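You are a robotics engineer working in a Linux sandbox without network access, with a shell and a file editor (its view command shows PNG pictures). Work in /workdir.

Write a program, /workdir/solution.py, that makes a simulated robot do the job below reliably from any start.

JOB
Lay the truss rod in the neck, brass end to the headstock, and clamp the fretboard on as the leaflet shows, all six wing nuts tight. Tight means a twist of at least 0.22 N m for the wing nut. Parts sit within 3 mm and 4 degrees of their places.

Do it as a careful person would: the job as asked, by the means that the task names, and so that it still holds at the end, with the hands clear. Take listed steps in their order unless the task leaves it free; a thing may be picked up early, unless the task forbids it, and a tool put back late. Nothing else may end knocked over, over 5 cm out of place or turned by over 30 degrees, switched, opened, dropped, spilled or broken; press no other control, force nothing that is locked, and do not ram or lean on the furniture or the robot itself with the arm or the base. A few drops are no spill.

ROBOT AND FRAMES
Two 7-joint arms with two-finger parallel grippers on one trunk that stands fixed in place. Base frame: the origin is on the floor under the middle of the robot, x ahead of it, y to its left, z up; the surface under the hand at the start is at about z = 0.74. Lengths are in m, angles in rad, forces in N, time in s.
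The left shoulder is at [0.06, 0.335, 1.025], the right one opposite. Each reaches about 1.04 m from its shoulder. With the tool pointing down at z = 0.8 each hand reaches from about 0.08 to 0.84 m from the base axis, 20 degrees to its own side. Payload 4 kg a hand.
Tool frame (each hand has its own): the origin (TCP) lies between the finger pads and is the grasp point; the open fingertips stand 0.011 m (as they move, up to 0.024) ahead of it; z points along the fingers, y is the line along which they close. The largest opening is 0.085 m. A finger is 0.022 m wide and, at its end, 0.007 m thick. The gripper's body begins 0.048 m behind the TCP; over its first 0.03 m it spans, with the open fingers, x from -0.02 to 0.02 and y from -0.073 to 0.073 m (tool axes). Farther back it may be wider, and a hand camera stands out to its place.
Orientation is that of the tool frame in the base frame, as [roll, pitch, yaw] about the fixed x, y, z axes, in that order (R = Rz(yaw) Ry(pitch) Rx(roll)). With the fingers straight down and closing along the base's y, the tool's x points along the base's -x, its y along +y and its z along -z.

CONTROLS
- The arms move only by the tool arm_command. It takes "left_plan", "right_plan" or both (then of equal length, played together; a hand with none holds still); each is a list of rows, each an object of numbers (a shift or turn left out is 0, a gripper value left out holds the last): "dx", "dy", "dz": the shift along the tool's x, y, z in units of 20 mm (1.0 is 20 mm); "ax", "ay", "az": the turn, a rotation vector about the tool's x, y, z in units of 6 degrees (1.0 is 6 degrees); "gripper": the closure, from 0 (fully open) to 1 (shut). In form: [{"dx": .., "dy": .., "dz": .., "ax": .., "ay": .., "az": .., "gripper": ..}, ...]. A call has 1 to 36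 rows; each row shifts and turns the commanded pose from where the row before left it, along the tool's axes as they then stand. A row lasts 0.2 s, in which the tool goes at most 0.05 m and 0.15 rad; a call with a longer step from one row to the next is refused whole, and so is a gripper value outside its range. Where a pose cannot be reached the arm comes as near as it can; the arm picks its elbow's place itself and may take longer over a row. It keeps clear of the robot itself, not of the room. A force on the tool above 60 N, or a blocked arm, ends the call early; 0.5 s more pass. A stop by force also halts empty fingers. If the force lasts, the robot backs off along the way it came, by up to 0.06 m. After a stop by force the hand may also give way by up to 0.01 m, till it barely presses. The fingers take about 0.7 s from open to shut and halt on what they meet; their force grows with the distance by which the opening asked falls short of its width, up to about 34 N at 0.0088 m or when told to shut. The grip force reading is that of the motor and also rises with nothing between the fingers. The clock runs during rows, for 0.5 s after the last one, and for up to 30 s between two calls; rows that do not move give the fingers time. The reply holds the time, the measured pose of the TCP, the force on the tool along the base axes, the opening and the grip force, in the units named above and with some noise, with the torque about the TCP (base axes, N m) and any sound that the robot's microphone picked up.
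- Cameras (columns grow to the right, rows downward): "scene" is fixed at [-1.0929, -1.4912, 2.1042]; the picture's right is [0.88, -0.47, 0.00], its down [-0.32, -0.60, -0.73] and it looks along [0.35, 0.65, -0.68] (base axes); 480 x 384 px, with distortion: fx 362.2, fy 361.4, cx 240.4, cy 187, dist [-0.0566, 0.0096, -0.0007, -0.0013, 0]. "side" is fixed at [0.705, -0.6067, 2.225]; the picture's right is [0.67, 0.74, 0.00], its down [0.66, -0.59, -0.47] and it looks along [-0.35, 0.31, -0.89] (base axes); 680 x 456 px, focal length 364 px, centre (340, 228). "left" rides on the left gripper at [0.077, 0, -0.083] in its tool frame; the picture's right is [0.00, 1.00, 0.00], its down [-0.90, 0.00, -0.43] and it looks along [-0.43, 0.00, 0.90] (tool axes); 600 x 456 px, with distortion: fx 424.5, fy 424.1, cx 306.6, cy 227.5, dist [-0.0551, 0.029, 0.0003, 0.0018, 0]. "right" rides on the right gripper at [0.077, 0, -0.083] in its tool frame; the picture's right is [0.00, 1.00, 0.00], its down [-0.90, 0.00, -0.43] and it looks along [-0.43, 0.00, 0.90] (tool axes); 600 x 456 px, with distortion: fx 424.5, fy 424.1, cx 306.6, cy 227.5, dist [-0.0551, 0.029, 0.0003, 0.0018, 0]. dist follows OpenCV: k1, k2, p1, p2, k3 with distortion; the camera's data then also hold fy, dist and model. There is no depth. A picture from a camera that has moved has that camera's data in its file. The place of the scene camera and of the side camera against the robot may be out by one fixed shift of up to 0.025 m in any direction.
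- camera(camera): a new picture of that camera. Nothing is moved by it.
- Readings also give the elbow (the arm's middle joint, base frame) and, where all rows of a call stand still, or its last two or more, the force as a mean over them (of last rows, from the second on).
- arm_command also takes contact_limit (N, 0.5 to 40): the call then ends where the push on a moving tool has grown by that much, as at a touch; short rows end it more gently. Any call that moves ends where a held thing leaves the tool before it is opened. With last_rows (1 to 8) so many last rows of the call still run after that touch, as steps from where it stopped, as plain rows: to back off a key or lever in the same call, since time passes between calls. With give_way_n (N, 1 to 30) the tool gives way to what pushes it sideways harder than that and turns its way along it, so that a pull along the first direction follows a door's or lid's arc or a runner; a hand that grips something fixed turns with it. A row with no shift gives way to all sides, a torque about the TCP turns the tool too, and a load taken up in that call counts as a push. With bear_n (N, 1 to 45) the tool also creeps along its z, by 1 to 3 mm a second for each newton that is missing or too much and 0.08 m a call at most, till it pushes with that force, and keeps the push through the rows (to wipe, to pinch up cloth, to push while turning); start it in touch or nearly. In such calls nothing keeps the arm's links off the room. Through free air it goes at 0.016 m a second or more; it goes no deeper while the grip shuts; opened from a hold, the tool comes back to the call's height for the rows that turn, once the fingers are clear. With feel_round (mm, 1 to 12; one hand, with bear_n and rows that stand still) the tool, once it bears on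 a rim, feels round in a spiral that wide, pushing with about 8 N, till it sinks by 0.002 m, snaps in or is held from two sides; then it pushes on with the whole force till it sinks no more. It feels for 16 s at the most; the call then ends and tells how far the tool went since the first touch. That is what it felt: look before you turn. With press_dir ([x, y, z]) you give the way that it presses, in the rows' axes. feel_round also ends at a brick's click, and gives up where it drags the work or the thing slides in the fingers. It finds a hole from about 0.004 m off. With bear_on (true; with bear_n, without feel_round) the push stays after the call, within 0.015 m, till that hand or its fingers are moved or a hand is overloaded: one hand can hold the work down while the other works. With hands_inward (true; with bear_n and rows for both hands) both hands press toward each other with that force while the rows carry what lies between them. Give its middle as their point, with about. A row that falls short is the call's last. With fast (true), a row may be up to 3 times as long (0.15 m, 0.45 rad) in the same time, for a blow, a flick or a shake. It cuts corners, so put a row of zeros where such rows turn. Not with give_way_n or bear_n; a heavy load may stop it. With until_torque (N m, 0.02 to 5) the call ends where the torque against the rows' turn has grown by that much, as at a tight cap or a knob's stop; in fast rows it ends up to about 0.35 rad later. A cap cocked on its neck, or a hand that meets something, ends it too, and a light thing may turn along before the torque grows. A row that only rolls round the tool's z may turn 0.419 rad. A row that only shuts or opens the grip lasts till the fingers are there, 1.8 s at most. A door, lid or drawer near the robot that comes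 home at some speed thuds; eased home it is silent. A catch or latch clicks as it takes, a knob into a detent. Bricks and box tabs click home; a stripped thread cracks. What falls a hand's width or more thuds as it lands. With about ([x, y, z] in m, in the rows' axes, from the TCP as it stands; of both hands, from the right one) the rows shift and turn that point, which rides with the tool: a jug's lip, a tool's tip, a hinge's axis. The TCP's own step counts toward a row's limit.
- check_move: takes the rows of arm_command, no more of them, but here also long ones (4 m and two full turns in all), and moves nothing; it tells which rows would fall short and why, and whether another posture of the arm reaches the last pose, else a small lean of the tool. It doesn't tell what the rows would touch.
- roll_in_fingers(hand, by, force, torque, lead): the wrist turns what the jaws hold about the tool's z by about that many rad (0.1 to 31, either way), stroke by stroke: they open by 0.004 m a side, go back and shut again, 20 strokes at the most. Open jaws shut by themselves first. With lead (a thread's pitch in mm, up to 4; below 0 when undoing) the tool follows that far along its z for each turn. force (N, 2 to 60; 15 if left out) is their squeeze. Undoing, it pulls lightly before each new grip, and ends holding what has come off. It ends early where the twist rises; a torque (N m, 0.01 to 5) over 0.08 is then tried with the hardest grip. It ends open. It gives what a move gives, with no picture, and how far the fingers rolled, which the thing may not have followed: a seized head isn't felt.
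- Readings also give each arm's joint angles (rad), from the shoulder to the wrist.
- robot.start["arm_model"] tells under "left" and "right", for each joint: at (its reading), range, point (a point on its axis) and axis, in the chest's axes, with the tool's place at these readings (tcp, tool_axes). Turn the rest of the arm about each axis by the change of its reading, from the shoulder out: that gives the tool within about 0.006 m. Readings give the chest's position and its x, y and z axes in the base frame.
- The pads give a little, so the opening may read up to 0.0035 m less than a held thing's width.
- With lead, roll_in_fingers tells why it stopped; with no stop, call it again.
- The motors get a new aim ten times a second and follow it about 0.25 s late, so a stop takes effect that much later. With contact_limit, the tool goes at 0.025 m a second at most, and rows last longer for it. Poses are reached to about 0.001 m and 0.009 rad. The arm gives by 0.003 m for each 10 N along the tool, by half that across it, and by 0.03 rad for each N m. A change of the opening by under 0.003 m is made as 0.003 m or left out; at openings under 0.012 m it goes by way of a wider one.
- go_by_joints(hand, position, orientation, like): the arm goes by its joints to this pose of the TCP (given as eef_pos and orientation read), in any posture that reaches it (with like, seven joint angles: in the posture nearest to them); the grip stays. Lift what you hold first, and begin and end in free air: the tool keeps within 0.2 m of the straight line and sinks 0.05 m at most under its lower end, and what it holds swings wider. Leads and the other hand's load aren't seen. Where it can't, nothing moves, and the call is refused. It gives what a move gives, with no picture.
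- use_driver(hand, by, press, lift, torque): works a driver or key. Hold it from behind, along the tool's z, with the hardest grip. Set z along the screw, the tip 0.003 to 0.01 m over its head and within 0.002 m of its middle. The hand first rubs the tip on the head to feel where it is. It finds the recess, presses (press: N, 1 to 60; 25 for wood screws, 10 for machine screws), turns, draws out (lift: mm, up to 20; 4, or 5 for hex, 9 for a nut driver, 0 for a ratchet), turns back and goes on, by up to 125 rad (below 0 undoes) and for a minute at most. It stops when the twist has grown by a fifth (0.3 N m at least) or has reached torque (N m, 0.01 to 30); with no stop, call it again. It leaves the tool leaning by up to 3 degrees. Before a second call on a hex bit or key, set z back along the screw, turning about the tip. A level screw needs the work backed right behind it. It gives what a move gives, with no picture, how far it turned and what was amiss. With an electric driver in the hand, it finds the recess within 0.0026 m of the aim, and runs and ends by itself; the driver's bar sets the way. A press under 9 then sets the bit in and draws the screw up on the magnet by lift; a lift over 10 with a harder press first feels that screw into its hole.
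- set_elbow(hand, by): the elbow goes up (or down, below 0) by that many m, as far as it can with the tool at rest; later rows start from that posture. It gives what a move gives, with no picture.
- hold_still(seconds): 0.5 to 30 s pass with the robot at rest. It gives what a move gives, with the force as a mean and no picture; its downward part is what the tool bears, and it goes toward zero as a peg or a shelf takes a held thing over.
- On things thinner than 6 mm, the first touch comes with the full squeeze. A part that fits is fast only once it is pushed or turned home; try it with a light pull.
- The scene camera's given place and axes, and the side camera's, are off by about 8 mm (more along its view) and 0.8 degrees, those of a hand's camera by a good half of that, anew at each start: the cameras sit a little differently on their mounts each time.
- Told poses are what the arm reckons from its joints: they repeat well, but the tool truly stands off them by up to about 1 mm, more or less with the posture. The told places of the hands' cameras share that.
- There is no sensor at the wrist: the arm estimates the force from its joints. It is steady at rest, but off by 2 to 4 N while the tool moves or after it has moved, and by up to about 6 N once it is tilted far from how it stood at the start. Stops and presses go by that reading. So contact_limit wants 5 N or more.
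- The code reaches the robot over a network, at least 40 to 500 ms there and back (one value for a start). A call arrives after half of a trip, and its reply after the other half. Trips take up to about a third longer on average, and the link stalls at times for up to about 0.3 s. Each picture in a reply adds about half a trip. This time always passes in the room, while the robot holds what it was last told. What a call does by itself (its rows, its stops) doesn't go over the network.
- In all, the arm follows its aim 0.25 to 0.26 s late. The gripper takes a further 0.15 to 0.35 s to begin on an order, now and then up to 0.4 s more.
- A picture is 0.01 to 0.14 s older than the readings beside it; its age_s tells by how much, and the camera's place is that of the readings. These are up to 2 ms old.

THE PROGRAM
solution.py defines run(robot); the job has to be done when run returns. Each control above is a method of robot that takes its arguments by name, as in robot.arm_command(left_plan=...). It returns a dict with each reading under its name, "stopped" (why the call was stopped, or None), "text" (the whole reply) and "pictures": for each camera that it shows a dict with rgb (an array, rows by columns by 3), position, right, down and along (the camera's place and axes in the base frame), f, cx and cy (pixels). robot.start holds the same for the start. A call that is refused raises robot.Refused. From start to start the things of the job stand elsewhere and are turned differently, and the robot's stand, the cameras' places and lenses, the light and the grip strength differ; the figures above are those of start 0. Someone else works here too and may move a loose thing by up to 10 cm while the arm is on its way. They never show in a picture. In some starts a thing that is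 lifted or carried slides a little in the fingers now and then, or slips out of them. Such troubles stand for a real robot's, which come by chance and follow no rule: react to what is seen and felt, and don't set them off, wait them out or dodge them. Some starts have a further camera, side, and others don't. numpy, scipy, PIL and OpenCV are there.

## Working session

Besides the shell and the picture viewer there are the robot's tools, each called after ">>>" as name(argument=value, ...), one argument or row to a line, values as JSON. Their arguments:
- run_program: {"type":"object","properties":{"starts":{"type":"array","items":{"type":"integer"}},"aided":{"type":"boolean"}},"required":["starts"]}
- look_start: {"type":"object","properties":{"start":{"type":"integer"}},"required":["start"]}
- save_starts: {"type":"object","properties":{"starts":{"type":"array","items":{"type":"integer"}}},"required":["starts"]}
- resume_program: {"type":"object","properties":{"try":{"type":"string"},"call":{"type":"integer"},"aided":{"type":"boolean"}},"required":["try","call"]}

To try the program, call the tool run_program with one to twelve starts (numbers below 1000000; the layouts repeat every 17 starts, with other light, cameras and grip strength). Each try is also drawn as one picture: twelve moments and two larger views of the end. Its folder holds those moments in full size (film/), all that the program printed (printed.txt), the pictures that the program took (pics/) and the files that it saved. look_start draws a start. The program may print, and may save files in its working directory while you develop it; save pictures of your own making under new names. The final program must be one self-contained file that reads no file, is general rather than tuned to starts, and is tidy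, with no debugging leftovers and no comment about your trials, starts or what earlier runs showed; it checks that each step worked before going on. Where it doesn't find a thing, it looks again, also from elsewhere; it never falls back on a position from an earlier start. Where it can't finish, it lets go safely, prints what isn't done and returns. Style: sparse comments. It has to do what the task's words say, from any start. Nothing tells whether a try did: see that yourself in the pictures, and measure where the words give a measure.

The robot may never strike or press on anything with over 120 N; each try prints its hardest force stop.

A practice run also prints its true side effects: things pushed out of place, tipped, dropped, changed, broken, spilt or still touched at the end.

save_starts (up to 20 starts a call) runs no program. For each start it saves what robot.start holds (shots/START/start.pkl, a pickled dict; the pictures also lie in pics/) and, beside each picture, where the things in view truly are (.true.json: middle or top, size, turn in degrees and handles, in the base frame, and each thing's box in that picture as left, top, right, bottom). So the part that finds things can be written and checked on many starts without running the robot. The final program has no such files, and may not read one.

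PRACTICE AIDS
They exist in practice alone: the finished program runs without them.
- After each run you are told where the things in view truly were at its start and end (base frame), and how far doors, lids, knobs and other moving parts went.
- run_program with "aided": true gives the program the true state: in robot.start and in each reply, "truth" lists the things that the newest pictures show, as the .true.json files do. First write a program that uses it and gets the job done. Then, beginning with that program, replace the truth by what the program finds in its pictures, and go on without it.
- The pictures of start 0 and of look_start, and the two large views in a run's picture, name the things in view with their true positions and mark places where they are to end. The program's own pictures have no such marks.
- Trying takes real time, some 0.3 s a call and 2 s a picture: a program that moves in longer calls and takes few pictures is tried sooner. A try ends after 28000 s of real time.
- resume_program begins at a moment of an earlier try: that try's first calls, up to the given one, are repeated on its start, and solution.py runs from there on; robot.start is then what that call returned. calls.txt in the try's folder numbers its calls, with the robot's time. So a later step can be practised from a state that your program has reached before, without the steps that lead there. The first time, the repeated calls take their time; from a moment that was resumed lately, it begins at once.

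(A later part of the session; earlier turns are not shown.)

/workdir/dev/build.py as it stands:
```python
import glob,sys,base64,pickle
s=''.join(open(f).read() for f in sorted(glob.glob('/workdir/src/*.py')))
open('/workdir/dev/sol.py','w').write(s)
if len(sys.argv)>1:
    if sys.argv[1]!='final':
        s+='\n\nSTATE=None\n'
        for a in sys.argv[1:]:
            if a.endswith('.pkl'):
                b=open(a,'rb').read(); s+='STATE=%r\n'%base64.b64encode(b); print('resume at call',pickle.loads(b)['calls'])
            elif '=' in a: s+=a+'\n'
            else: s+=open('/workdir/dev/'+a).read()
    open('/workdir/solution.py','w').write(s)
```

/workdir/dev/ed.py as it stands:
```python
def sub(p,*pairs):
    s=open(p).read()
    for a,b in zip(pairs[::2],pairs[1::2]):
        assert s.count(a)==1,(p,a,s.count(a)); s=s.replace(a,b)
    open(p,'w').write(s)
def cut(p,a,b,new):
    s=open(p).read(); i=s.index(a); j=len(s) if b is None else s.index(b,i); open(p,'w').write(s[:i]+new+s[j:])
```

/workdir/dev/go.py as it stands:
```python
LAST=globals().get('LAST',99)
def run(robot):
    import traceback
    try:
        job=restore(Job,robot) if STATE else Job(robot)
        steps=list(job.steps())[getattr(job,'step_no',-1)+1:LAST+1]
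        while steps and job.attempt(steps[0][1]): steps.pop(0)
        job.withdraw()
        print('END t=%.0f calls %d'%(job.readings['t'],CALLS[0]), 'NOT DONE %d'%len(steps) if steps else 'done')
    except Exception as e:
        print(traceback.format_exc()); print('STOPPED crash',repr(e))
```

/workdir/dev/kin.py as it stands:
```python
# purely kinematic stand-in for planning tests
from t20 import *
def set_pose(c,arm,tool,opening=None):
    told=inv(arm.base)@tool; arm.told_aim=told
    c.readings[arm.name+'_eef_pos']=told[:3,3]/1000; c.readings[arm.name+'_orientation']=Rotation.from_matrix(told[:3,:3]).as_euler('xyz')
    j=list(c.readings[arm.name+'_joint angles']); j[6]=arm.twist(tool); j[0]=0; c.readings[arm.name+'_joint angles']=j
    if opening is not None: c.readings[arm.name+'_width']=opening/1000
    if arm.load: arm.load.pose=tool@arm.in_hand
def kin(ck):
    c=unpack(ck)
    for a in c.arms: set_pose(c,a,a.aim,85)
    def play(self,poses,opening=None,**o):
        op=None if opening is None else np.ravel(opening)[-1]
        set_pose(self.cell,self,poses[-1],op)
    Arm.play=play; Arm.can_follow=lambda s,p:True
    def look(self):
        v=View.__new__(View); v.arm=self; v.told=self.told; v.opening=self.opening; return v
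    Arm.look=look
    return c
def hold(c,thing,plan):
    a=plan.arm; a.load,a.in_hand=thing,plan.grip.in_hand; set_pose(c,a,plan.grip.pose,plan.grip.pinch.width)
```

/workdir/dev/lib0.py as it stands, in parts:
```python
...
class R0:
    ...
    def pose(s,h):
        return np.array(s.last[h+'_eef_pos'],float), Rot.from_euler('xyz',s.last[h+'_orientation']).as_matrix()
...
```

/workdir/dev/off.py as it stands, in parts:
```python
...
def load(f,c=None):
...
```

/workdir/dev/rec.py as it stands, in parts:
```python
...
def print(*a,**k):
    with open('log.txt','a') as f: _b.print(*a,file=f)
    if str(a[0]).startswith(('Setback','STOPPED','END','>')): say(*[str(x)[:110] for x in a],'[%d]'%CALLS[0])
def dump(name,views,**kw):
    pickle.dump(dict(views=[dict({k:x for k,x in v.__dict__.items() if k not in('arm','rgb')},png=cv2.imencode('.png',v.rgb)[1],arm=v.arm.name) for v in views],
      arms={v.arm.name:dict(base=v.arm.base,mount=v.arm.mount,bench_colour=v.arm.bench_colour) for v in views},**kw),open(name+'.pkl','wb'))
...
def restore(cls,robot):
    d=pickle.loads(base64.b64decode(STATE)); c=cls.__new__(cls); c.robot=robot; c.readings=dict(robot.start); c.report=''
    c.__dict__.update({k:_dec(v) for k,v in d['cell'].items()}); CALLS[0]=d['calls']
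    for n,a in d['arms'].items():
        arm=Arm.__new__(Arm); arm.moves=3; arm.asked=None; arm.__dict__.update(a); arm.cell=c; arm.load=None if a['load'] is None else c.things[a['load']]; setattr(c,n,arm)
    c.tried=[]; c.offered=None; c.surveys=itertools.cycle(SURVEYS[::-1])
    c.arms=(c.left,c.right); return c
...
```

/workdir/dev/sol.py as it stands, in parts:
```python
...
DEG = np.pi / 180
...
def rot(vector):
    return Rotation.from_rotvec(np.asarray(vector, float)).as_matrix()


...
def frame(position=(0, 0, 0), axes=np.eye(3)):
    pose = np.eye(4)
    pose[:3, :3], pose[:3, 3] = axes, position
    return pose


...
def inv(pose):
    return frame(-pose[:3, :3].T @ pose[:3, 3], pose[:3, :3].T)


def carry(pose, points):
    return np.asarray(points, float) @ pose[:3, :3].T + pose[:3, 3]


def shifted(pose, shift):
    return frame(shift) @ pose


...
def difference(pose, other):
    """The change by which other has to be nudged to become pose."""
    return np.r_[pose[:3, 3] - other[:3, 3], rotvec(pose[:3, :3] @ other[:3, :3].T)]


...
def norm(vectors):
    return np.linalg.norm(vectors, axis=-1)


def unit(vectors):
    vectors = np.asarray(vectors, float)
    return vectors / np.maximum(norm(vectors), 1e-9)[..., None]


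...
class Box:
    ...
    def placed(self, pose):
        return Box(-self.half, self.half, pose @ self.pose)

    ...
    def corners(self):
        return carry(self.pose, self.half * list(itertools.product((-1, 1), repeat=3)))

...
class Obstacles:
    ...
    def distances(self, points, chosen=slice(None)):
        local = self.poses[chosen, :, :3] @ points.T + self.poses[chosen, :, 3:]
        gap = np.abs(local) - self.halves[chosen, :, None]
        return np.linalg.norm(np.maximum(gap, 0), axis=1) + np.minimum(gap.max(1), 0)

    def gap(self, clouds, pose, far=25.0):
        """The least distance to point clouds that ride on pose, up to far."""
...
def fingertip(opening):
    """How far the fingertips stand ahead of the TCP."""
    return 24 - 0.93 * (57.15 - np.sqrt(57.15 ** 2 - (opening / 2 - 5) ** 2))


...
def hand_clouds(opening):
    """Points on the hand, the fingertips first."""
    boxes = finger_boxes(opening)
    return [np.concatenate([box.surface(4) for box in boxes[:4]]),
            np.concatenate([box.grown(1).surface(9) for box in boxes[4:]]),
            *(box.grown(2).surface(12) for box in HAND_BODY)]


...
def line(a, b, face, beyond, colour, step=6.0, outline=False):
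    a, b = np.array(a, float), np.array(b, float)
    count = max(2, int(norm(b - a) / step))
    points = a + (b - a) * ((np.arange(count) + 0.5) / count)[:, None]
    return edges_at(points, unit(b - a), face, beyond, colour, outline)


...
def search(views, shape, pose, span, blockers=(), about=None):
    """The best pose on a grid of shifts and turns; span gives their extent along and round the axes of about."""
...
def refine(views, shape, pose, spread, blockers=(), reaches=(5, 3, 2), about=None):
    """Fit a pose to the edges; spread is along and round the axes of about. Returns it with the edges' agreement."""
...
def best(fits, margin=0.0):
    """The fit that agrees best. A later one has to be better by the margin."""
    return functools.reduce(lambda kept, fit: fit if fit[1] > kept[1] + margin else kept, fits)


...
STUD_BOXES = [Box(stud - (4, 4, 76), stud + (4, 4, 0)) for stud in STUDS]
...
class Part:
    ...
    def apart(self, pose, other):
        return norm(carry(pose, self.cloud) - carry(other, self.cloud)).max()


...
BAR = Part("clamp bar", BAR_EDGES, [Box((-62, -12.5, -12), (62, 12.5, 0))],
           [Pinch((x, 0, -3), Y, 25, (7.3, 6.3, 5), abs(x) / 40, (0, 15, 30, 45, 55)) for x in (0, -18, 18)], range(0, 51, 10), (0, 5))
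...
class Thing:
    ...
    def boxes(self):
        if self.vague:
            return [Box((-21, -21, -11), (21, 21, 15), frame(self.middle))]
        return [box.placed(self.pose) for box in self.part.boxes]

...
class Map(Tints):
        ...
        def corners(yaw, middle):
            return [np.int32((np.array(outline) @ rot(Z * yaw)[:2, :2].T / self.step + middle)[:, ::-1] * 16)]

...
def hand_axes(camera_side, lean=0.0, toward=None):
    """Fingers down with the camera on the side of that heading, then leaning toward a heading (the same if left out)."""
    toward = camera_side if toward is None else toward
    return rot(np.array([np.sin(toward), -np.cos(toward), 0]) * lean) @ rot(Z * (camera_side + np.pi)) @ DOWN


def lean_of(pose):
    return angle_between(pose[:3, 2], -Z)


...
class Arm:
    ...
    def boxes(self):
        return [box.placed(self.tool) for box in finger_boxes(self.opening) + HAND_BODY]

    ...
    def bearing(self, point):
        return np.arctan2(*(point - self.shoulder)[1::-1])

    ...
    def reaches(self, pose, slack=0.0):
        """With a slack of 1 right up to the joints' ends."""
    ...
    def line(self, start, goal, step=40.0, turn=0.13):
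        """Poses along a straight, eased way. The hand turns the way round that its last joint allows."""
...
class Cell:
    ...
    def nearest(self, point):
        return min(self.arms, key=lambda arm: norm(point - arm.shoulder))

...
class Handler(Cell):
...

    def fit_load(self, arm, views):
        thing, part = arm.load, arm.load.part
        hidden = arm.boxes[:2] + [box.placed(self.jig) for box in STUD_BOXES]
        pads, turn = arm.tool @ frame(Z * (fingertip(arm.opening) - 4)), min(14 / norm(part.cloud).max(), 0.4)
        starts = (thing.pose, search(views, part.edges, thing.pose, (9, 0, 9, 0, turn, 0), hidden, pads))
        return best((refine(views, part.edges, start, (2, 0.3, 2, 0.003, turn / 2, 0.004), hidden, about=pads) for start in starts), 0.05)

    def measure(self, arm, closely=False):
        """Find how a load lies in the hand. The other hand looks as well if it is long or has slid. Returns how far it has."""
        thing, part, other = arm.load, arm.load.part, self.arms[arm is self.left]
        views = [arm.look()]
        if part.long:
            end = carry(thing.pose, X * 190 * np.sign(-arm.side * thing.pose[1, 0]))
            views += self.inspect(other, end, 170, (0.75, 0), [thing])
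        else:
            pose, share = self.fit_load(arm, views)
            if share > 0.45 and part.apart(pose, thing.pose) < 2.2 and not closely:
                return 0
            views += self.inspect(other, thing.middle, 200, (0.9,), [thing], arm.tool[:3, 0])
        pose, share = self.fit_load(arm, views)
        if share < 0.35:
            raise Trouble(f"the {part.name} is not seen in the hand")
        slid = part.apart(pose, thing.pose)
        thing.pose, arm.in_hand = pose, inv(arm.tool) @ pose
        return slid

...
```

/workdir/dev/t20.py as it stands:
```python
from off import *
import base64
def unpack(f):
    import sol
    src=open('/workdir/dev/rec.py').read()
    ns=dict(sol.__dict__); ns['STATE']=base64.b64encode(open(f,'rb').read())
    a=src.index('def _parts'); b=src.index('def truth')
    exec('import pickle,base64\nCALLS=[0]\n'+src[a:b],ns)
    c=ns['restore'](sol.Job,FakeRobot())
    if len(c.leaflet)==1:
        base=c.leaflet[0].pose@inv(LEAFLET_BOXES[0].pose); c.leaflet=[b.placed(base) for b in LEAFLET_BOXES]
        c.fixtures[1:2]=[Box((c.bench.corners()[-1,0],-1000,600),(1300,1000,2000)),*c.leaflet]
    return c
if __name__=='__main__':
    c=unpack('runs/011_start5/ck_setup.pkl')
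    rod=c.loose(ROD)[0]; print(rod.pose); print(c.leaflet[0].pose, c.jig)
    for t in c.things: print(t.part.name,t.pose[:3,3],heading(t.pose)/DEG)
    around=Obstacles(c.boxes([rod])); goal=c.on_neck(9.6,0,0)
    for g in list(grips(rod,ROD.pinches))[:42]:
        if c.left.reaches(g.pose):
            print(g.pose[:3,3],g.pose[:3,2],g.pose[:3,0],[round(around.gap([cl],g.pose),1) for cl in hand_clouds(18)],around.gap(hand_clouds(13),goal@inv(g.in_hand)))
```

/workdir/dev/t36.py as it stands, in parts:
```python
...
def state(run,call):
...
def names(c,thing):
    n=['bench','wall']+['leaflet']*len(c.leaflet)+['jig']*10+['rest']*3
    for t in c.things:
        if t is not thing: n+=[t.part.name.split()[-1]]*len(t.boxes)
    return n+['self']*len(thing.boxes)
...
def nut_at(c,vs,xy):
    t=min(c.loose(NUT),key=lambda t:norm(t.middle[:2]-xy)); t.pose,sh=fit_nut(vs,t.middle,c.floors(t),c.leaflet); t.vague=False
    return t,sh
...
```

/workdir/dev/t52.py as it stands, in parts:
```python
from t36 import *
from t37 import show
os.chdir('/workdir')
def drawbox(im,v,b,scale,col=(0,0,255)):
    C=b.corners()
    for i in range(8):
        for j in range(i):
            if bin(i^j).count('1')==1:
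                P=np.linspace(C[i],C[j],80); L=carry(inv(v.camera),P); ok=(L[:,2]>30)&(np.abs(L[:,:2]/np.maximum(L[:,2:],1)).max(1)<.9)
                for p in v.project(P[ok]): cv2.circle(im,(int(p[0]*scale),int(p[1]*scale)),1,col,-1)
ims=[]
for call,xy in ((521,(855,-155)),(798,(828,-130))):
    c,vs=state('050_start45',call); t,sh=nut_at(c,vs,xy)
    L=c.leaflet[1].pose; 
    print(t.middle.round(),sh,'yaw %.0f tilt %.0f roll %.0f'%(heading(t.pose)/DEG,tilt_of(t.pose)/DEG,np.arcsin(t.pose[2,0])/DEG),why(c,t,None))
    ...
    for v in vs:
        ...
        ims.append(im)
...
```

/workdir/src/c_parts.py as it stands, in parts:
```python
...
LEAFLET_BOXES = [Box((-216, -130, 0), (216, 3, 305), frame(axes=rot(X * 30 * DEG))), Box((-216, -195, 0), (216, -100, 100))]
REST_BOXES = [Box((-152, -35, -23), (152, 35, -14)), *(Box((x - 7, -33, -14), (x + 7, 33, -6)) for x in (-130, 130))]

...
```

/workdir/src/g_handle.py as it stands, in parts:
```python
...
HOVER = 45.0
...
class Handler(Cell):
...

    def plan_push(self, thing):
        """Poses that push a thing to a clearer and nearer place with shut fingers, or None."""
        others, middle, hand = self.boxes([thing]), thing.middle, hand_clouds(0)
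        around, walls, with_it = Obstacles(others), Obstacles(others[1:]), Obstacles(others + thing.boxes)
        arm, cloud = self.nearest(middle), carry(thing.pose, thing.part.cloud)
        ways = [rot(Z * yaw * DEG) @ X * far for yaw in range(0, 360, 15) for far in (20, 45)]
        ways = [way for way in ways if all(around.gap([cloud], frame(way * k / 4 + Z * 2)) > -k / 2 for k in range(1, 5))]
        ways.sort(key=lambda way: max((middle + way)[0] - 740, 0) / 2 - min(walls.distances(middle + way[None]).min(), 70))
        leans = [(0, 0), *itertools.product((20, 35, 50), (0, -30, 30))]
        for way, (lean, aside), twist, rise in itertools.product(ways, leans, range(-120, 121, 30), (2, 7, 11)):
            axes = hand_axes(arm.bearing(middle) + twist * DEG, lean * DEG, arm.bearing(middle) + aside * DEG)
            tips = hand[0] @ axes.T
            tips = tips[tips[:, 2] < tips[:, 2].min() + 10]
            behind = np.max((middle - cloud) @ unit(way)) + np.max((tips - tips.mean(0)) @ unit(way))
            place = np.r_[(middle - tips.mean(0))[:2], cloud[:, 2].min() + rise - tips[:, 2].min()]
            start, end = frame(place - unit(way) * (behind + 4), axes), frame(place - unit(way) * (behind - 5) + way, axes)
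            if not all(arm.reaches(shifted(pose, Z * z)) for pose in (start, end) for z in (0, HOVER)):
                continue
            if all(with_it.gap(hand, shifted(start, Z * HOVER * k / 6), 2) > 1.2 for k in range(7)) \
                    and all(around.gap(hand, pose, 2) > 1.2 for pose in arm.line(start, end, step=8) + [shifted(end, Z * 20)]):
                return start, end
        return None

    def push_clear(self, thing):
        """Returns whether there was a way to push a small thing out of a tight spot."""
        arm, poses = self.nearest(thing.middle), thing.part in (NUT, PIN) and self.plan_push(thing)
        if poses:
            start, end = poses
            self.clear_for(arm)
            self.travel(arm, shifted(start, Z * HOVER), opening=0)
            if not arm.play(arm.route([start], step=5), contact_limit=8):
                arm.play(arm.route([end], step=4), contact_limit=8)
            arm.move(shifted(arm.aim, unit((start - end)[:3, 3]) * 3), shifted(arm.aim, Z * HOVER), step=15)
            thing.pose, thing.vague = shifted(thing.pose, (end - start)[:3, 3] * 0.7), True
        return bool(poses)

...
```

View /workdir/view/a.png

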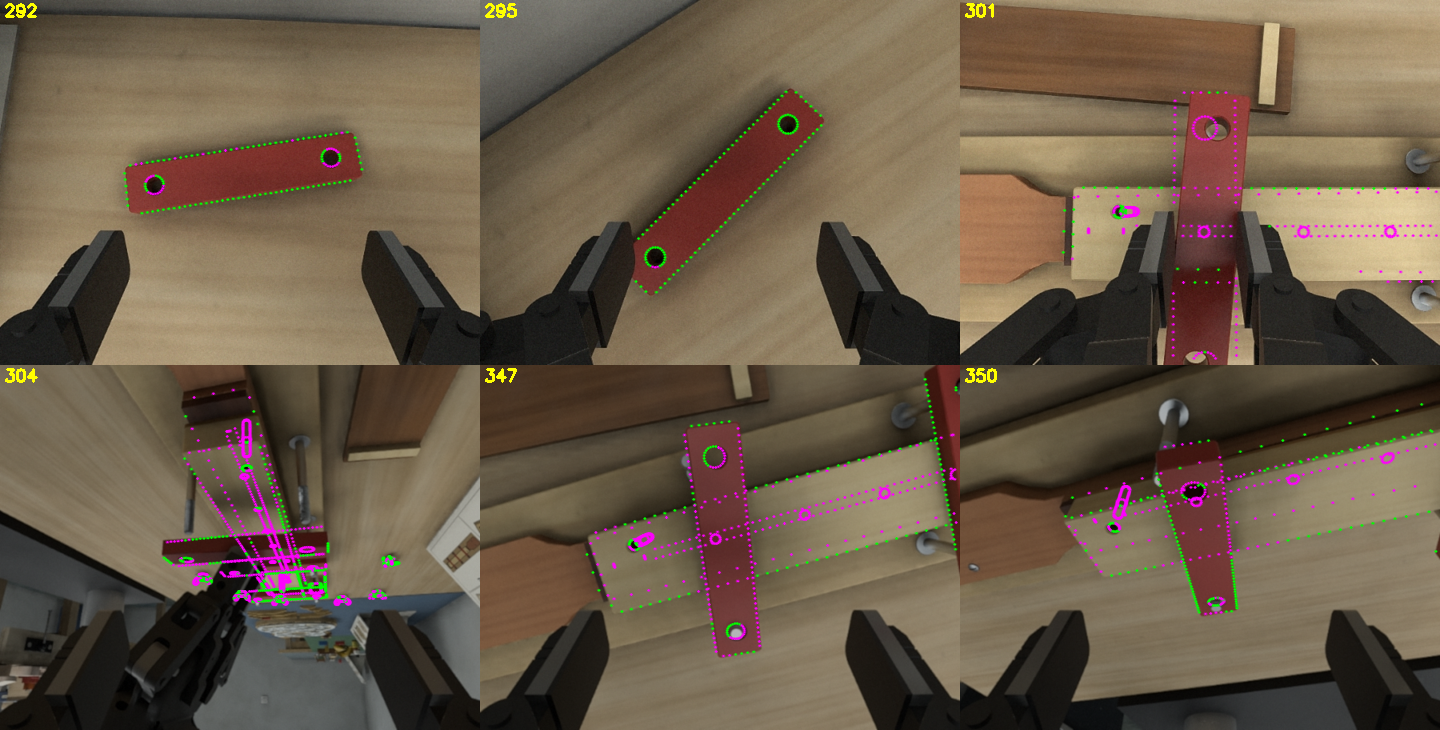

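```bash
cd /workdir/dev; cat ed.py; grep -n "def unpack" -A14 t20.py; cat > t53.py <<'E'
# in-hand fits on all own-hand views of loads
from t36 import *
os.chdir('/workdir')
P={p.name:p for p in sol.__dict__.values() if isinstance(p,Part)}
def one(f):
    d=pickle.load(open(f,'rb'))
    if not d['loads']: return None
    name=d['views'][0]['arm']
    if name not in d['loads']: return None
    c,vs,d=load(f,None); c.__class__=Job; c.jig=d['jig']
    pn,in_hand,tool,opening=d['loads'][name]; arm=getattr(c,name)
    if pn not in PARTS: return None
    set_pose(c,arm,tool,opening); arm.load=Thing(P[pn],tool@in_hand); arm.in_hand=in_hand
    t0=time.time(); pose,share=c.fit_load(arm,vs)
    return f[5:-4],pn,round(share,2),round(P[pn].apart(pose,arm.load.pose),1),(difference(inv(tool)@pose,in_hand)*[1,1,1,57,57,57]).round(1),round(time.time()-t0,1)
PARTS=sys.argv[2].split(',') if len(sys.argv)>2 else list(P)
if __name__=='__main__':
    from multiprocessing import Pool
    fs=sorted(glob.glob('runs/044_*/v*.pkl')+glob.glob('runs/050_*/v*.pkl'))
    R=[r for r in Pool(2).map(one,fs,20) if r]
    pickle.dump(R,open('data/inhand_%s.pkl'%sys.argv[1],'wb'))
    for n in PARTS:
        Q=[r for r in R if r[1]==n]
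        if Q:
            print(n,len(Q),'share pct',np.percentile([r[2] for r in Q],[0,5,25,50,75]).round(2),'time',np.mean([r[5] for r in Q]).round(2))
            for r in sorted(Q,key=lambda r:r[2])[:4]: print('    ',*r)
E
time python3 t53.py old
```

```text
def sub(p,*pairs):
    s=open(p).read()
    for a,b in zip(pairs[::2],pairs[1::2]):
        assert s.count(a)==1,(p,a,s.count(a)); s=s.replace(a,b)
    open(p,'w').write(s)
def cut(p,a,b,new):
    s=open(p).read(); i=s.index(a); j=len(s) if b is None else s.index(b,i); open(p,'w').write(s[:i]+new+s[j:])
3:def unpack(f):
4-    import sol
5-    src=open('/workdir/dev/rec.py').read()
6-    ns=dict(sol.__dict__); ns['STATE']=base64.b64encode(open(f,'rb').read())
7-    a=src.index('def _parts'); b=src.index('def truth')
8-    exec('import pickle,base64\nCALLS=[0]\n'+src[a:b],ns)
9-    c=ns['restore'](sol.Job,FakeRobot())
10-    if len(c.leaflet)==1:
11-        base=c.leaflet[0].pose@inv(LEAFLET_BOXES[0].pose); c.leaflet=[b.placed(base) for b in LEAFLET_BOXES]
12-        c.fixtures[1:2]=[Box((c.bench.corners()[-1,0],-1000,600),(1300,1000,2000)),*c.leaflet]
13-    return c
14-if __name__=='__main__':
15-    c=unpack('runs/011_start5/ck_setup.pkl')
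16-    rod=c.loose(ROD)[0]; print(rod.pose); print(c.leaflet[0].pose, c.jig)
17-    for t in c.things: print(t.part.name,t.pose[:3,3],heading(t.pose)/DEG)
truss rod 26 share pct [1. 1. 1. 1. 1.] time 0.0
     044_start25/v0067 truss rod 1.0 1.5 [ 0.   0.5 -0.9 -0.  -0.1  0. ] 0.0
     044_start26/v0067 truss rod 1.0 1.4 [ 0.   0.1  0.7  0.  -0.2 -0. ] 0.0
     044_start34/v0067 truss rod 1.0 3.0 [-0.   0.2 -0.8 -0.   0.6  0.1] 0.0
     044_start34/v0125 truss rod 1.0 3.5 [-0.1  0.3 -0.9 -0.   0.7  0.1] 0.0
fretboard 56 share pct [0.68 0.96 1.   1.   1.  ] time 0.02
     044_start41/v0178 fretboard 0.68 7.4 [-0.4 -0.3  0.6 -0.   1.6  0.3] 0.0
     050_start47/v0166 fretboard 0.94 5.0 [-0.3  0.   0.2 -0.   1.1 -0.5] 0.0
     050_start52/v0153 fretboard 0.95 1.7 [-0.5  0.8 -0.1  0.  -0.1  0.2] 0.0
     044_start41/v0158 fretboard 0.97 1.2 [ 0.1  0.1 -0.1  0.  -0.2  0.2] 0.0
caul 48 share pct [0.55 0.75 0.81 0.88 0.91] time 0.01
     050_start52/v0191 caul 0.55 6.9 [-0.2 -0.3 -4.4 -0.   0.6  0. ] 0.0
     044_start41/v0210 caul 0.7 0.9 [-0.2 -0.3 -0.7 -0.  -0.  -0.1] 0.0
     044_start25/v0218 caul 0.74 1.8 [-0.1  0.1 -0.2 -0.   0.4  0.1] 0.0
     050_start54/v0188 caul 0.76 0.5 [-0.   0.2 -0.3  0.   0.   0. ] 0.0
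clamp bar 73 share pct [0.03 0.41 0.59 0.67 0.76] time 0.03
     044_start36/v0290 clamp bar 0.03 0.8 [ 0.3  0.   0.1 -0.   0.6  0. ] 0.0
     050_start53/v0301 clamp bar 0.04 0.6 [ 0.3  0.  -0.4 -0.   0.1  0. ] 0.1
     050_start54/v0275 clamp bar 0.34 0.8 [-0.3 -0.  -0.5  0.1  0.2 -0.2] 0.0
     044_start40/v0228 clamp bar 0.41 0.7 [ 0.2 -0.6  0.   0.  -0.1 -0. ] 0.0
pin 48 share pct [0.2  0.3  0.4  0.5  0.55] time 0.0
     044_start34/v0193 pin 0.2 2.7 [ 0.9  0.   2.3 -0.  -7.3 -0. ] 0.0
     044_start35/v0145 pin 0.3 0.3 [ 0.1 -0.  -0.   0.  -0.8  0. ] 0.0
     044_start37/v0199 pin 0.3 0.4 [-0.3  0.  -0.2 -0.   0.8 -0. ] 0.0
     050_start45/v0136 pin 0.3 0.7 [-0.3 -0.  -0.3  0.  -0.5  0. ] 0.0
wing nut 146 share pct [0.75 0.78 0.83 0.85 0.89] time 0.01
     050_start51/v0861 wing nut 0.75 1.2 [-0.5 -0.6  0.5 -0.   0.8 -0. ] 0.0
     044_start34/v0875 wing nut 0.77 0.7 [ 0.2  0.1 -0.1  0.   1.6  0. ] 0.0
     044_start38/v0527 wing nut 0.77 1.5 [-0.3 -0.  -0.2  0.   2.4 -0. ] 0.0
     044_start39/v0522 wing nut 0.77 1.2 [ 1.1 -0.1  0.2  0.   2.1 -0. ] 0.0
real	0m11.962s
user	0m20.664s
sys	0m1.191s
```

```bash
cd /workdir; cp -r src data/src_050; cp dev/sol.py data/solution_050.py; python3 - <<'E'
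import sys; sys.path.insert(0,'dev')
from ed import *
cut('src/g_handle.py',"    def fit_load(self","    def measure(",'''    def fit_load(self, arm, views):
        """A load may have slid or tipped between the pads, or not have come quite into line with them."""
        thing, part = arm.load, arm.load.part
        hidden = arm.boxes[:2] + [box.placed(self.jig) for box in STUD_BOXES]
        pads, turn = arm.tool @ frame(Z * (fingertip(arm.opening) - 4)), min(14 / norm(part.cloud).max(), 0.4)
        starts = thing.pose, search(views, part.edges, thing.pose, (9, 0, 9, 0, turn, 0), hidden, pads)
        spread = 2, 0.3, 2, 0.003, turn / 2, 0.004
        in_line = best((refine(views, part.edges, start, spread, hidden, about=pads) for start in starts), 0.05)
        if part is not BAR:
            return in_line
        level = frame(pads[:3, 3], thing.pose[:3, :3])
        start = search(views, part.edges, thing.pose, (4, 2, 0, 0, 0, 0.1), hidden, level)
        return best([in_line, refine(views, part.edges, start, (2, 1, 2, 0.03, 0.1, 0.05), hidden, about=level)], 0.12)

''')
E
python3 dev/build.py; cd dev; python3 t53.py new "clamp bar"; python3 - <<'E'
import pickle
a={r[0]:r for r in pickle.load(open('/workdir/data/inhand_old.pkl','rb'))}
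for r in pickle.load(open('/workdir/data/inhand_new.pkl','rb')):
    if abs(r[2]-a[r[0]][2])>.01: print(*a[r[0]][:5],'->',*r[2:5])
E
```

```text
clamp bar 73 share pct [0.34 0.49 0.6  0.68 0.76] time 0.09
     050_start54/v0275 clamp bar 0.34 0.8 [-0.3 -0.  -0.5  0.1  0.2 -0.2] 0.1
     044_start40/v0228 clamp bar 0.41 0.7 [ 0.2 -0.6  0.   0.  -0.1 -0. ] 0.1
     050_start55/v0232 clamp bar 0.41 0.9 [-0.1  0.  -0.7 -0.   0.2  0. ] 0.1
     044_start39/v0240 clamp bar 0.45 0.9 [ 0.   0.  -0.8  0.   0.1 -0. ] 0.1
044_start26/v0299 clamp bar 0.76 3.6 [ 0.5  0.4  1.   0.   2.5 -0.1] -> 0.88 2.6 [ 1.   0.7  0.6  0.4  1.6 -0.3]
044_start36/v0290 clamp bar 0.03 0.8 [ 0.3  0.   0.1 -0.   0.6  0. ] -> 0.73 8.0 [ 2.3  0.4  0.4 -2.7  2.1  4.9]
050_start50/v0289 clamp bar 0.68 3.0 [-1.5  0.6  0.1 -0.2  1.6  0.4] -> 0.81 2.4 [-0.8  0.3 -1.2 -0.7  0.6  0.7]
050_start53/v0301 clamp bar 0.04 0.6 [ 0.3  0.  -0.4 -0.   0.1  0. ] -> 0.6 7.4 [-1.4  0.9  0.3 -2.2  3.8  4.5]
```

```bash
cd /workdir; python3 - <<'E'
import glob,re,numpy as np
S={}
for f in glob.glob('runs/044_*/log.txt')+glob.glob('runs/050_*/log.txt'):
    cur=None
    for l in open(f):
        m=re.search(r'take (.*?) \[',l)
        if m: cur=m[1]
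        m=re.search(r'in hand, ([23]) views: share (\S+)',l)
        if m: S.setdefault(cur,[]).append(float(m[2]))
        m=re.search(r'seated (.*?) (True|False) share (\S+) off (\S+)',l)
        if m: S.setdefault('seated '+m[1],[]).append(float(m[3])); S.setdefault('off '+m[1],[]).append(-float(m[4]))
for k,v in sorted(S.items()): print(k,len(v),np.sort(v)[:10])
E
```

```text
caul 24 [0.61 0.69 0.75 0.8  0.82 0.82 0.82 0.82 0.82 0.82]
clamp bar 20 [0.45 0.49 0.51 0.52 0.6  0.65 0.65 0.66 0.66 0.69]
fretboard 28 [0.66 0.69 0.73 0.74 0.74 0.74 0.74 0.76 0.77 0.77]
off caul 24 [-3.  -2.9 -2.8 -2.7 -2.6 -2.4 -2.1 -2.1 -2.1 -2. ]
off clamp bar 72 [-2.3 -2.2 -2.  -2.  -1.9 -1.8 -1.8 -1.8 -1.8 -1.6]
off fretboard 24 [-1.9 -1.8 -1.8 -1.7 -1.6 -1.5 -1.4 -1.4 -1.4 -1.4]
off pin 48 [-1.5 -1.4 -1.4 -0.9 -0.9 -0.9 -0.9 -0.9 -0.8 -0.8]
off truss rod 24 [-1.7 -1.5 -1.5 -1.2 -1.1 -1.  -1.  -0.9 -0.8 -0.8]
pin 19 [0.72 0.72 0.73 0.74 0.74 0.75 0.79 0.81 0.82 0.82]
seated caul 24 [0.97 0.97 0.98 0.98 0.98 0.98 0.98 0.98 0.98 0.98]
seated clamp bar 72 [0.5  0.73 0.73 0.73 0.73 0.73 0.77 0.8  0.8  0.8 ]
seated fretboard 24 [0.94 0.95 0.96 0.97 0.97 0.97 0.97 0.97 0.97 0.97]
seated pin 48 [0.5  0.68 0.75 0.75 0.75 0.75 0.8  0.85 0.88 0.92]
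seated truss rod 24 [0.73 0.77 0.77 0.77 0.77 0.77 0.77 0.77 0.77 0.77]
truss rod 26 [0.54 0.55 0.88 0.95 0.97 0.97 0.97 0.98 0.99 0.99]
wing nut 3 [0.69 0.8  0.81]
```

```bash
cd /workdir; python3 - <<'E'
import sys; sys.path.insert(0,'dev')
from ed import *
cut('src/c_parts.py',"LEAFLET_BOXES","REST_BOXES",'''LEAFLET_BOXES = [Box((-214, -6, 0), (214, 3, 305), frame(axes=rot(X * 30 * DEG))),
                 Box((-212, -195, 0), (212, 0, 2)), Box((-214, -195, 0), (214, -135, 265))]
''')
cut('src/g_handle.py',"    def plan_push(self","    def push_clear(",'''    def plan_push(self, thing):
        """Poses that push a thing to a clearer and nearer place with shut fingers, or None."""
        others, middle, hand = self.boxes([thing]), thing.middle, hand_clouds(0)
        around, walls, with_it = Obstacles(others), Obstacles(others[1:]), Obstacles(others + thing.boxes)
        arm, cloud = self.nearest(middle), carry(thing.pose, thing.part.cloud)
        room = min(around.gap([cloud], frame(Z * 2)), 0)
        ways = [rot(Z * yaw * DEG) @ X * far for yaw in range(0, 360, 15) for far in (20, 45)]
        ways = [way for way in ways if all(around.gap([cloud], frame(way * k / 4 + Z * 2)) > room - k / 2 for k in range(1, 5))]
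        ways.sort(key=lambda way: max((middle + way)[0] - 740, 0) / 2 - min(walls.distances(middle + way[None]).min(), 70))
        stances = []
        for lean, aside in [(0, 0), *itertools.product((20, 35, 50), (0, -30, 30, -60, 60))]:
            for twist in range(-120, 121, 30):
                axes = hand_axes(arm.bearing(middle) + twist * DEG, lean * DEG, arm.bearing(middle) + aside * DEG)
                tips = hand[0] @ axes.T
                if arm.reaches(frame(middle - axes[:, 2] * fingertip(0), axes), 0.5):
                    stances.append((axes, tips[tips[:, 2] < tips[:, 2].min() + 10]))
        for way, beside, (axes, tips), rise in itertools.product(ways, (0, -7, 7), stances, (2, 7, 11)):
            along = unit(way)
            behind = np.max((middle - cloud) @ along) + np.max((tips - tips.mean(0)) @ along)
            place = np.r_[(middle - tips.mean(0))[:2], cloud[:, 2].min() + rise - tips[:, 2].min()] + np.cross(Z, along) * beside
            start, end = frame(place - along * (behind + 4), axes), frame(place - along * (behind - 5) + way, axes)
            if not all(arm.reaches(shifted(pose, Z * z)) for pose in (start, end) for z in (0, HOVER)):
                continue
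            if all(with_it.gap(hand, shifted(start, Z * HOVER * k / 6), 2) > 1.2 for k in range(7)) \\
                    and all(around.gap(hand, pose, 2) > 1.2 for pose in arm.line(start, end, step=8) + [shifted(end, Z * 20)]):
                return start, end
        return None

''')
sub('dev/t20.py',"""    if len(c.leaflet)==1:
        base=c.leaflet[0].pose@inv(LEAFLET_BOXES[0].pose); c.leaflet=[b.placed(base) for b in LEAFLET_BOXES]
        c.fixtures[1:2]=[Box((c.bench.corners()[-1,0],-1000,600),(1300,1000,2000)),*c.leaflet]
""","")
sub('dev/rec.py',"    c.tried=[]; c.offered=None;","""    if len(c.leaflet)==2:
        base=c.leaflet[1].pose@inv(frame((0,-147.5,50))); c.leaflet=[b.placed(base) for b in LEAFLET_BOXES]; c.fixtures[2:4]=c.leaflet
    c.tried=[]; c.offered=None;""")
E
python3 dev/build.py; cd dev; time python3 t52.py
```

```text
[ 856. -155.  748.] 0.7359271235932049 yaw -150 tilt 90 roll 17 {'18 reach': 723, '38 reach': 156, '18 hit leaflet1,leaflet3': 19, '18 hit leaflet1': 16, '18 hit bench0,leaflet1': 12, '18 ok': 10, '18 hit bench3': 8, '18 hit bench0': 8, '18 hit bench0,leaflet1,leaflet3': 7, '18 hit bench0,bench3': 6}
[np.float64(35.9), np.float64(13.5), np.float64(63.2)] leaflet [892.  88. 741.] 89.99999999999999 [-243.   37.    7.]
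right w18 d[7.2 5.  3. ] lean 54 -> tilt 90 lean 54 at [397.   0.] cost 2.9
(array([-38., -38.,   0.]), 50)
[ 828. -130.  747.] 0.8543722351522298 yaw 17 tilt 120 roll 0 {'39 reach': 180, '18 reach': 48}
[np.float64(7.3), np.float64(0.5), np.float64(82.3)] leaflet [892.  88. 741.] 89.99999999999999 [-218.   65.    7.]
NONE
(array([ 8., 28.,  0.]), 35)
real	1m1.371s
user	1m3.790s
sys	0m0.311s
```

View /workdir/view/a.png

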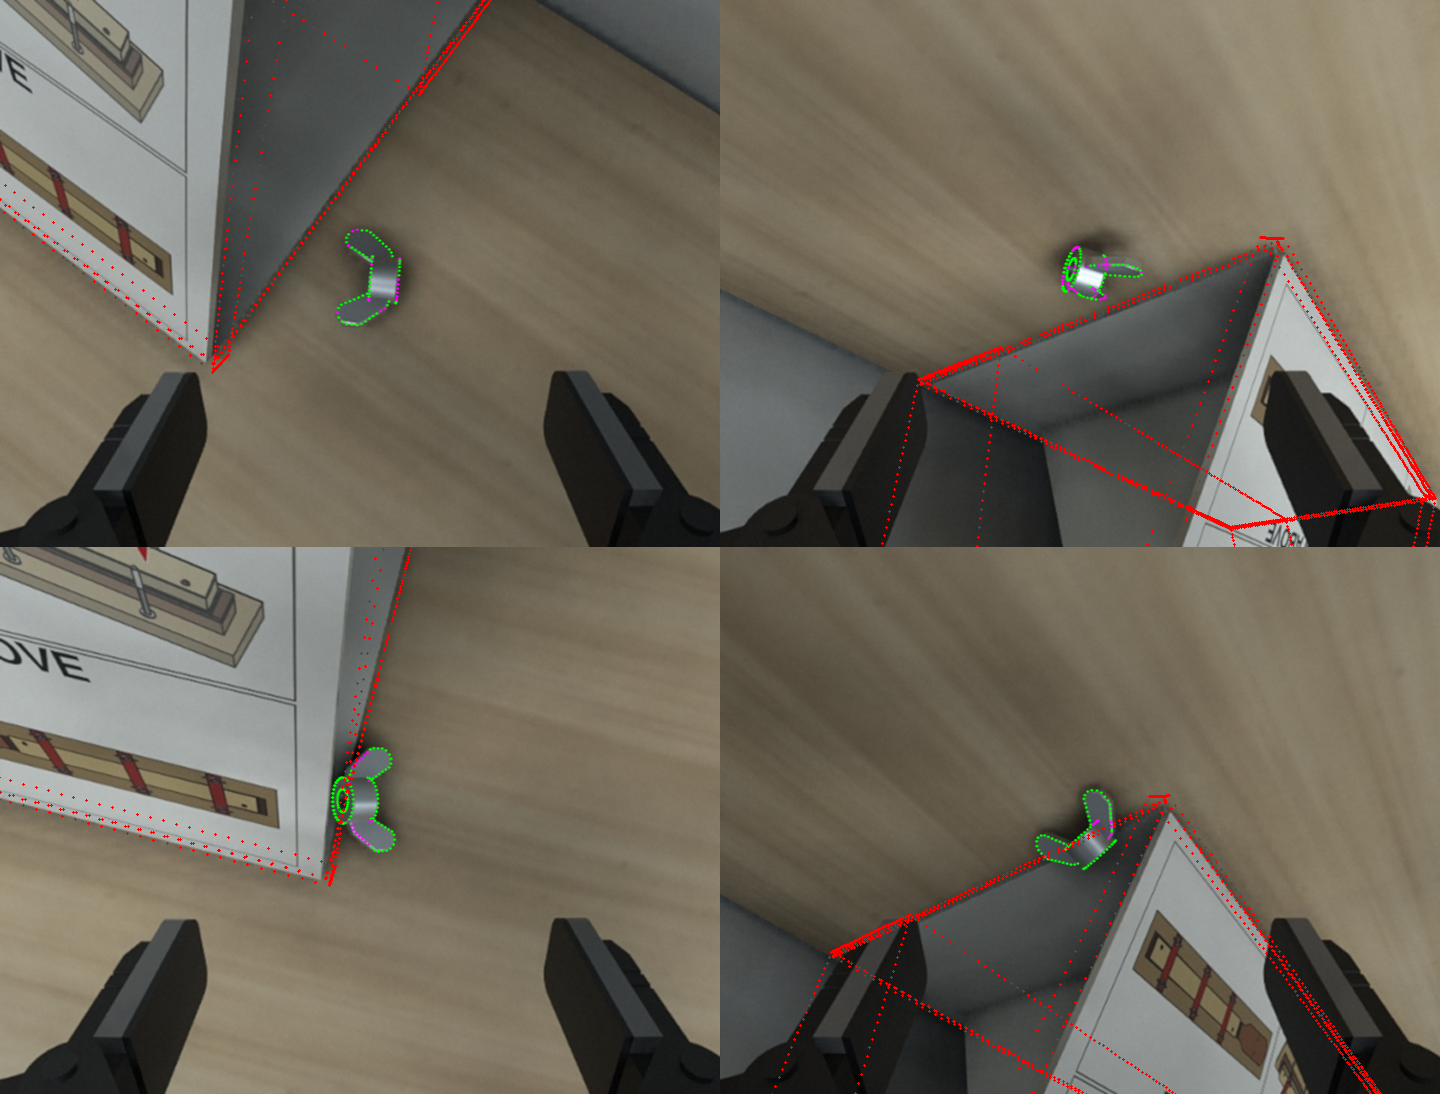

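```bash
cd /workdir/dev; cat > t54.py <<'E'
from t36 import *
os.chdir('/workdir')
c,vs=state('050_start45',798); thing,sh=nut_at(c,vs,(828,-130)); self=c
others, middle, hand = self.boxes([thing]), thing.middle, hand_clouds(0)
around, walls, with_it = Obstacles(others), Obstacles(others[1:]), Obstacles(others + thing.boxes)
arm, cloud = self.nearest(middle), carry(thing.pose, thing.part.cloud)
room = min(around.gap([cloud], frame(Z * 2)), 0)
ways = [rot(Z * yaw * DEG) @ X * far for yaw in range(0, 360, 15) for far in (20, 45)]
ways = [way for way in ways if all(around.gap([cloud], frame(way * k / 4 + Z * 2)) > room - k / 2 for k in range(1, 5))]
ways.sort(key=lambda way: max((middle + way)[0] - 740, 0) / 2 - min(walls.distances(middle + way[None]).min(), 70))
stances = []
for lean, aside in [(0, 0), *itertools.product((20, 35, 50), (0, -30, 30, -60, 60))]:
    for twist in range(-120, 121, 30):
        axes = hand_axes(arm.bearing(middle) + twist * DEG, lean * DEG, arm.bearing(middle) + aside * DEG)
        tips = hand[0] @ axes.T
        if arm.reaches(frame(middle - axes[:, 2] * fingertip(0), axes), 0.5):
            stances.append((axes, tips[tips[:, 2] < tips[:, 2].min() + 10]))
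print(len(stances),arm.name); N=names(c,thing)
for way in ways[:14]:
  R=Counter()
  for beside, (axes, tips), rise in itertools.product((0, -7, 7), stances, (2, 7, 11)):
    along = unit(way)
    behind = np.max((middle - cloud) @ along) + np.max((tips - tips.mean(0)) @ along)
    place = np.r_[(middle - tips.mean(0))[:2], cloud[:, 2].min() + rise - tips[:, 2].min()] + np.cross(Z, along) * beside
    start, end = frame(place - along * (behind + 4), axes), frame(place - along * (behind - 5) + way, axes)
    if not all(arm.reaches(shifted(pose, Z * z)) for pose in (start, end) for z in (0, HOVER)): R['reach']+=1; continue
    bad=[k for k in range(7) if with_it.gap(hand, shifted(start, Z * HOVER * k / 6), 2) <= 1.2]
    if bad:
        p=shifted(start, Z * HOVER * bad[0] / 6); k=min(((Obstacles([b]).gap(hand[j:j+1],p,2),N[i]+str(i)+'/'+str(j)) for i,b in enumerate((others+thing.boxes)) if N[i] in('bench','leaflet','self') for j in range(len(hand))))[1]
        R[('start ' if bad[0]==0 else 'desc ')+k]+=1; continue
    if not all(around.gap(hand, pose, 2) > 1.2 for pose in arm.line(start, end, step=8) + [shifted(end, Z * 20)]): R['sweep']+=1; continue
    R['ok']+=1
  print(way.round(),dict(R.most_common(6)),R['ok'])
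E
time python3 t54.py
```

```text
117 right
[-23. -39.   0.] {'reach': 369, 'start leaflet2/1': 324, 'start leaflet2/0': 297, 'start bench0/3': 30, 'start leaflet2/2': 18, 'start leaflet2/3': 12} 0
[-12. -43.   0.] {'start leaflet2/0': 525, 'reach': 247, 'start leaflet2/1': 220, 'start bench0/3': 42, 'start leaflet2/3': 10, 'start leaflet2/2': 7} 0
[-32. -32.   0.] {'start leaflet2/1': 474, 'reach': 473, 'start leaflet2/0': 62, 'start bench0/3': 21, 'start leaflet2/3': 12, 'start leaflet2/2': 9} 0
[ -0. -45.   0.] {'start leaflet2/0': 695, 'start leaflet2/1': 146, 'reach': 146, 'start bench0/3': 48, 'start leaflet2/3': 10, 'start leaflet2/2': 7} 0
[-39. -23.   0.] {'reach': 522, 'start leaflet2/1': 425, 'start leaflet2/2': 57, 'start leaflet2/3': 20, 'start bench0/3': 18, 'start leaflet4/3': 9} 0
[ 12. -43.   0.] {'start leaflet2/0': 818, 'reach': 110, 'start leaflet2/1': 58, 'start bench0/3': 54, 'start leaflet2/3': 12, 'start leaflet2/2': 1} 0
[-43. -12.   0.] {'reach': 546, 'start leaflet2/1': 358, 'start leaflet2/2': 82, 'start leaflet2/3': 30, 'start bench0/3': 18, 'start leaflet4/3': 9} 0
[ 23. -39.   0.] {'start leaflet2/0': 840, 'reach': 140, 'start bench0/3': 48, 'start leaflet2/1': 20, 'start leaflet2/3': 5} 0
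[ -5. -19.   0.] {'start leaflet2/0': 525, 'reach': 247, 'start leaflet2/1': 220, 'start bench0/3': 42, 'start leaflet2/3': 10, 'start leaflet2/2': 7} 0
[-10. -17.   0.] {'reach': 369, 'start leaflet2/1': 324, 'start leaflet2/0': 297, 'start bench0/3': 30, 'start leaflet2/2': 18, 'start leaflet2/3': 12} 0
[ -0. -20.   0.] {'start leaflet2/0': 695, 'start leaflet2/1': 146, 'reach': 146, 'start bench0/3': 48, 'start leaflet2/3': 10, 'start leaflet2/2': 7} 0
[-14. -14.   0.] {'start leaflet2/1': 474, 'reach': 473, 'start leaflet2/0': 62, 'start bench0/3': 21, 'start leaflet2/3': 12, 'start leaflet2/2': 9} 0
[  5. -19.   0.] {'start leaflet2/0': 844, 'reach': 83, 'start leaflet2/1': 59, 'start bench0/3': 54, 'start leaflet2/3': 12, 'start leaflet2/2': 1} 0
[-17. -10.   0.] {'reach': 522, 'start leaflet2/1': 425, 'start leaflet2/2': 57, 'start leaflet2/3': 20, 'start bench0/3': 18, 'start leaflet4/3': 9} 0
real	1m13.247s
user	1m14.464s
sys	0m0.216s
```

```bash
cd /workdir; python3 - <<'E'
import sys; sys.path.insert(0,'dev')
from ed import *
cut('src/g_handle.py',"    def plan_push(self","    def push_clear(",'''    def push_ways(self, thing):
        """Shifts that would bring a small thing to a clearer and nearer place, the best first."""
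        others, cloud = self.boxes([thing]), [carry(thing.pose, thing.part.cloud) + Z * 2]
        around, walls = Obstacles(others), Obstacles(others[1:])
        room = min(around.gap(cloud, frame()), 0)

        def worth(way):
            place = thing.middle + way
            return min(walls.distances(place[None]).min(), 70) - max(place[0] - 740, 0) / 2

        ways = [rot(Z * yaw * DEG) @ X * far for yaw in range(0, 360, 15) for far in (20, 45)]
        ways = [way for way in ways if all(around.gap(cloud, frame(way * k / 4)) > room - k for k in range(1, 5))]
        return sorted((way for way in ways if worth(way) > worth(0 * X) + 3), key=worth, reverse=True)

    def plan_push(self, thing):
        """The poses between which shut fingers push a small thing clear, or None."""
        others, middle, hand = self.boxes([thing]), thing.middle, hand_clouds(0)
        around, with_it = Obstacles(others), Obstacles(others + thing.boxes)
        arm, cloud, stances = self.nearest(middle), carry(thing.pose, thing.part.cloud), []
        for lean, aside in [(0, 0), *itertools.product((20, 35, 50), (0, -30, 30, -50, 50))]:
            for twist in range(-120, 121, 30):
                axes = hand_axes(arm.bearing(middle) + twist * DEG, lean * DEG, arm.bearing(middle) + aside * DEG)
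                tips = hand[0] @ axes.T
                if arm.reaches(frame(middle - axes[:, 2] * fingertip(0), axes), 0.5):
                    stances.append((axes, tips[tips[:, 2] < tips[:, 2].min() + 10]))
        ways = self.push_ways(thing)
        for beside, way, (axes, tips), rise in itertools.product((0, -7, 7, -13, 13), ways, stances, (2, 7, 11)):
            along = unit(way)
            behind = np.max((middle - cloud) @ along) + np.max((tips - tips.mean(0)) @ along)
            place = np.r_[(middle - tips.mean(0))[:2], cloud[:, 2].min() + rise - tips[:, 2].min()]
            start = frame(place + np.cross(Z, along) * beside - along * (behind + 4), axes)
            end = shifted(start, way + along * 9)
            if (all(with_it.gap(hand, shifted(start, Z * HOVER * k / 6), 2) > 1.2 for k in range(7))
                    and all(arm.reaches(shifted(pose, Z * z)) for pose in (start, end) for z in (0, HOVER))
                    and all(around.gap(hand, pose, 2) > 1.2 for pose in [*arm.line(start, end, 8), shifted(end, Z * 20)])):
                return start, end
        return None

''')
E
python3 dev/build.py; cd dev; cat > t55.py <<'E'
from t36 import *
os.chdir('/workdir')
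c,vs=state('050_start45',798); t,sh=nut_at(c,vs,(828,-130))
print([w[:2].round().tolist() for w in c.push_ways(t)])
import cProfile,pstats
pr=cProfile.Profile(); pr.enable(); t0=time.time(); q=c.plan_push(t); pr.disable(); print(time.time()-t0,q and (q[0][:3,3].round(),(q[1]-q[0])[:3,3].round(),round(lean_of(q[0])/DEG),q[0][:3,2].round(2)))
pstats.Stats(pr).sort_stats('cumtime').print_stats(8)
E
python3 t55.py | cut -c1-400
```

```text
[[-23.0, -39.0], [-12.0, -43.0], [-32.0, -32.0], [-0.0, -45.0], [-39.0, -23.0], [12.0, -43.0], [-43.0, -12.0], [23.0, -39.0], [-5.0, -19.0], [-10.0, -17.0], [-0.0, -20.0], [-14.0, -14.0], [5.0, -19.0], [-17.0, -10.0], [32.0, -32.0], [-19.0, -5.0], [10.0, -17.0], [14.0, -14.0]]
11.328176498413086 (array([ 858., -138.,  767.]), array([-52., -14.,   0.]), 50, array([ 0.32,  0.69, -0.64]))
         8421426 function calls in 11.328 seconds

   Ordered by: cumulative time
   List reduced from 166 to 8 due to restriction <8>

   ncalls  tottime  percall  cumtime  percall filename:lineno(function)
        1    0.327    0.327   11.328   11.328 /workdir/dev/sol.py:1635(plan_push)
    17451    0.008    0.000    9.372    0.001 {built-in method builtins.all}
    34851    0.065    0.000    9.347    0.000 /workdir/dev/sol.py:1653(<genexpr>)
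    17636    0.686    0.000    9.228    0.001 /workdir/dev/sol.py:134(gap)
   209964    2.928    0.000    4.775    0.000 /workdir/dev/sol.py:129(distances)
   963110    2.976    0.000    2.976    0.000 {method 'reduce' of 'numpy.ufunc' objects}
   139831    0.062    0.000    1.563    0.000 {method 'mean' of 'numpy.ndarray' objects}
```

```bash
cd /workdir; python3 dev/build.py LAST=13 rec.py runs/050_start45/ck_13.pkl go.py
```

```text
resume at call 764
```

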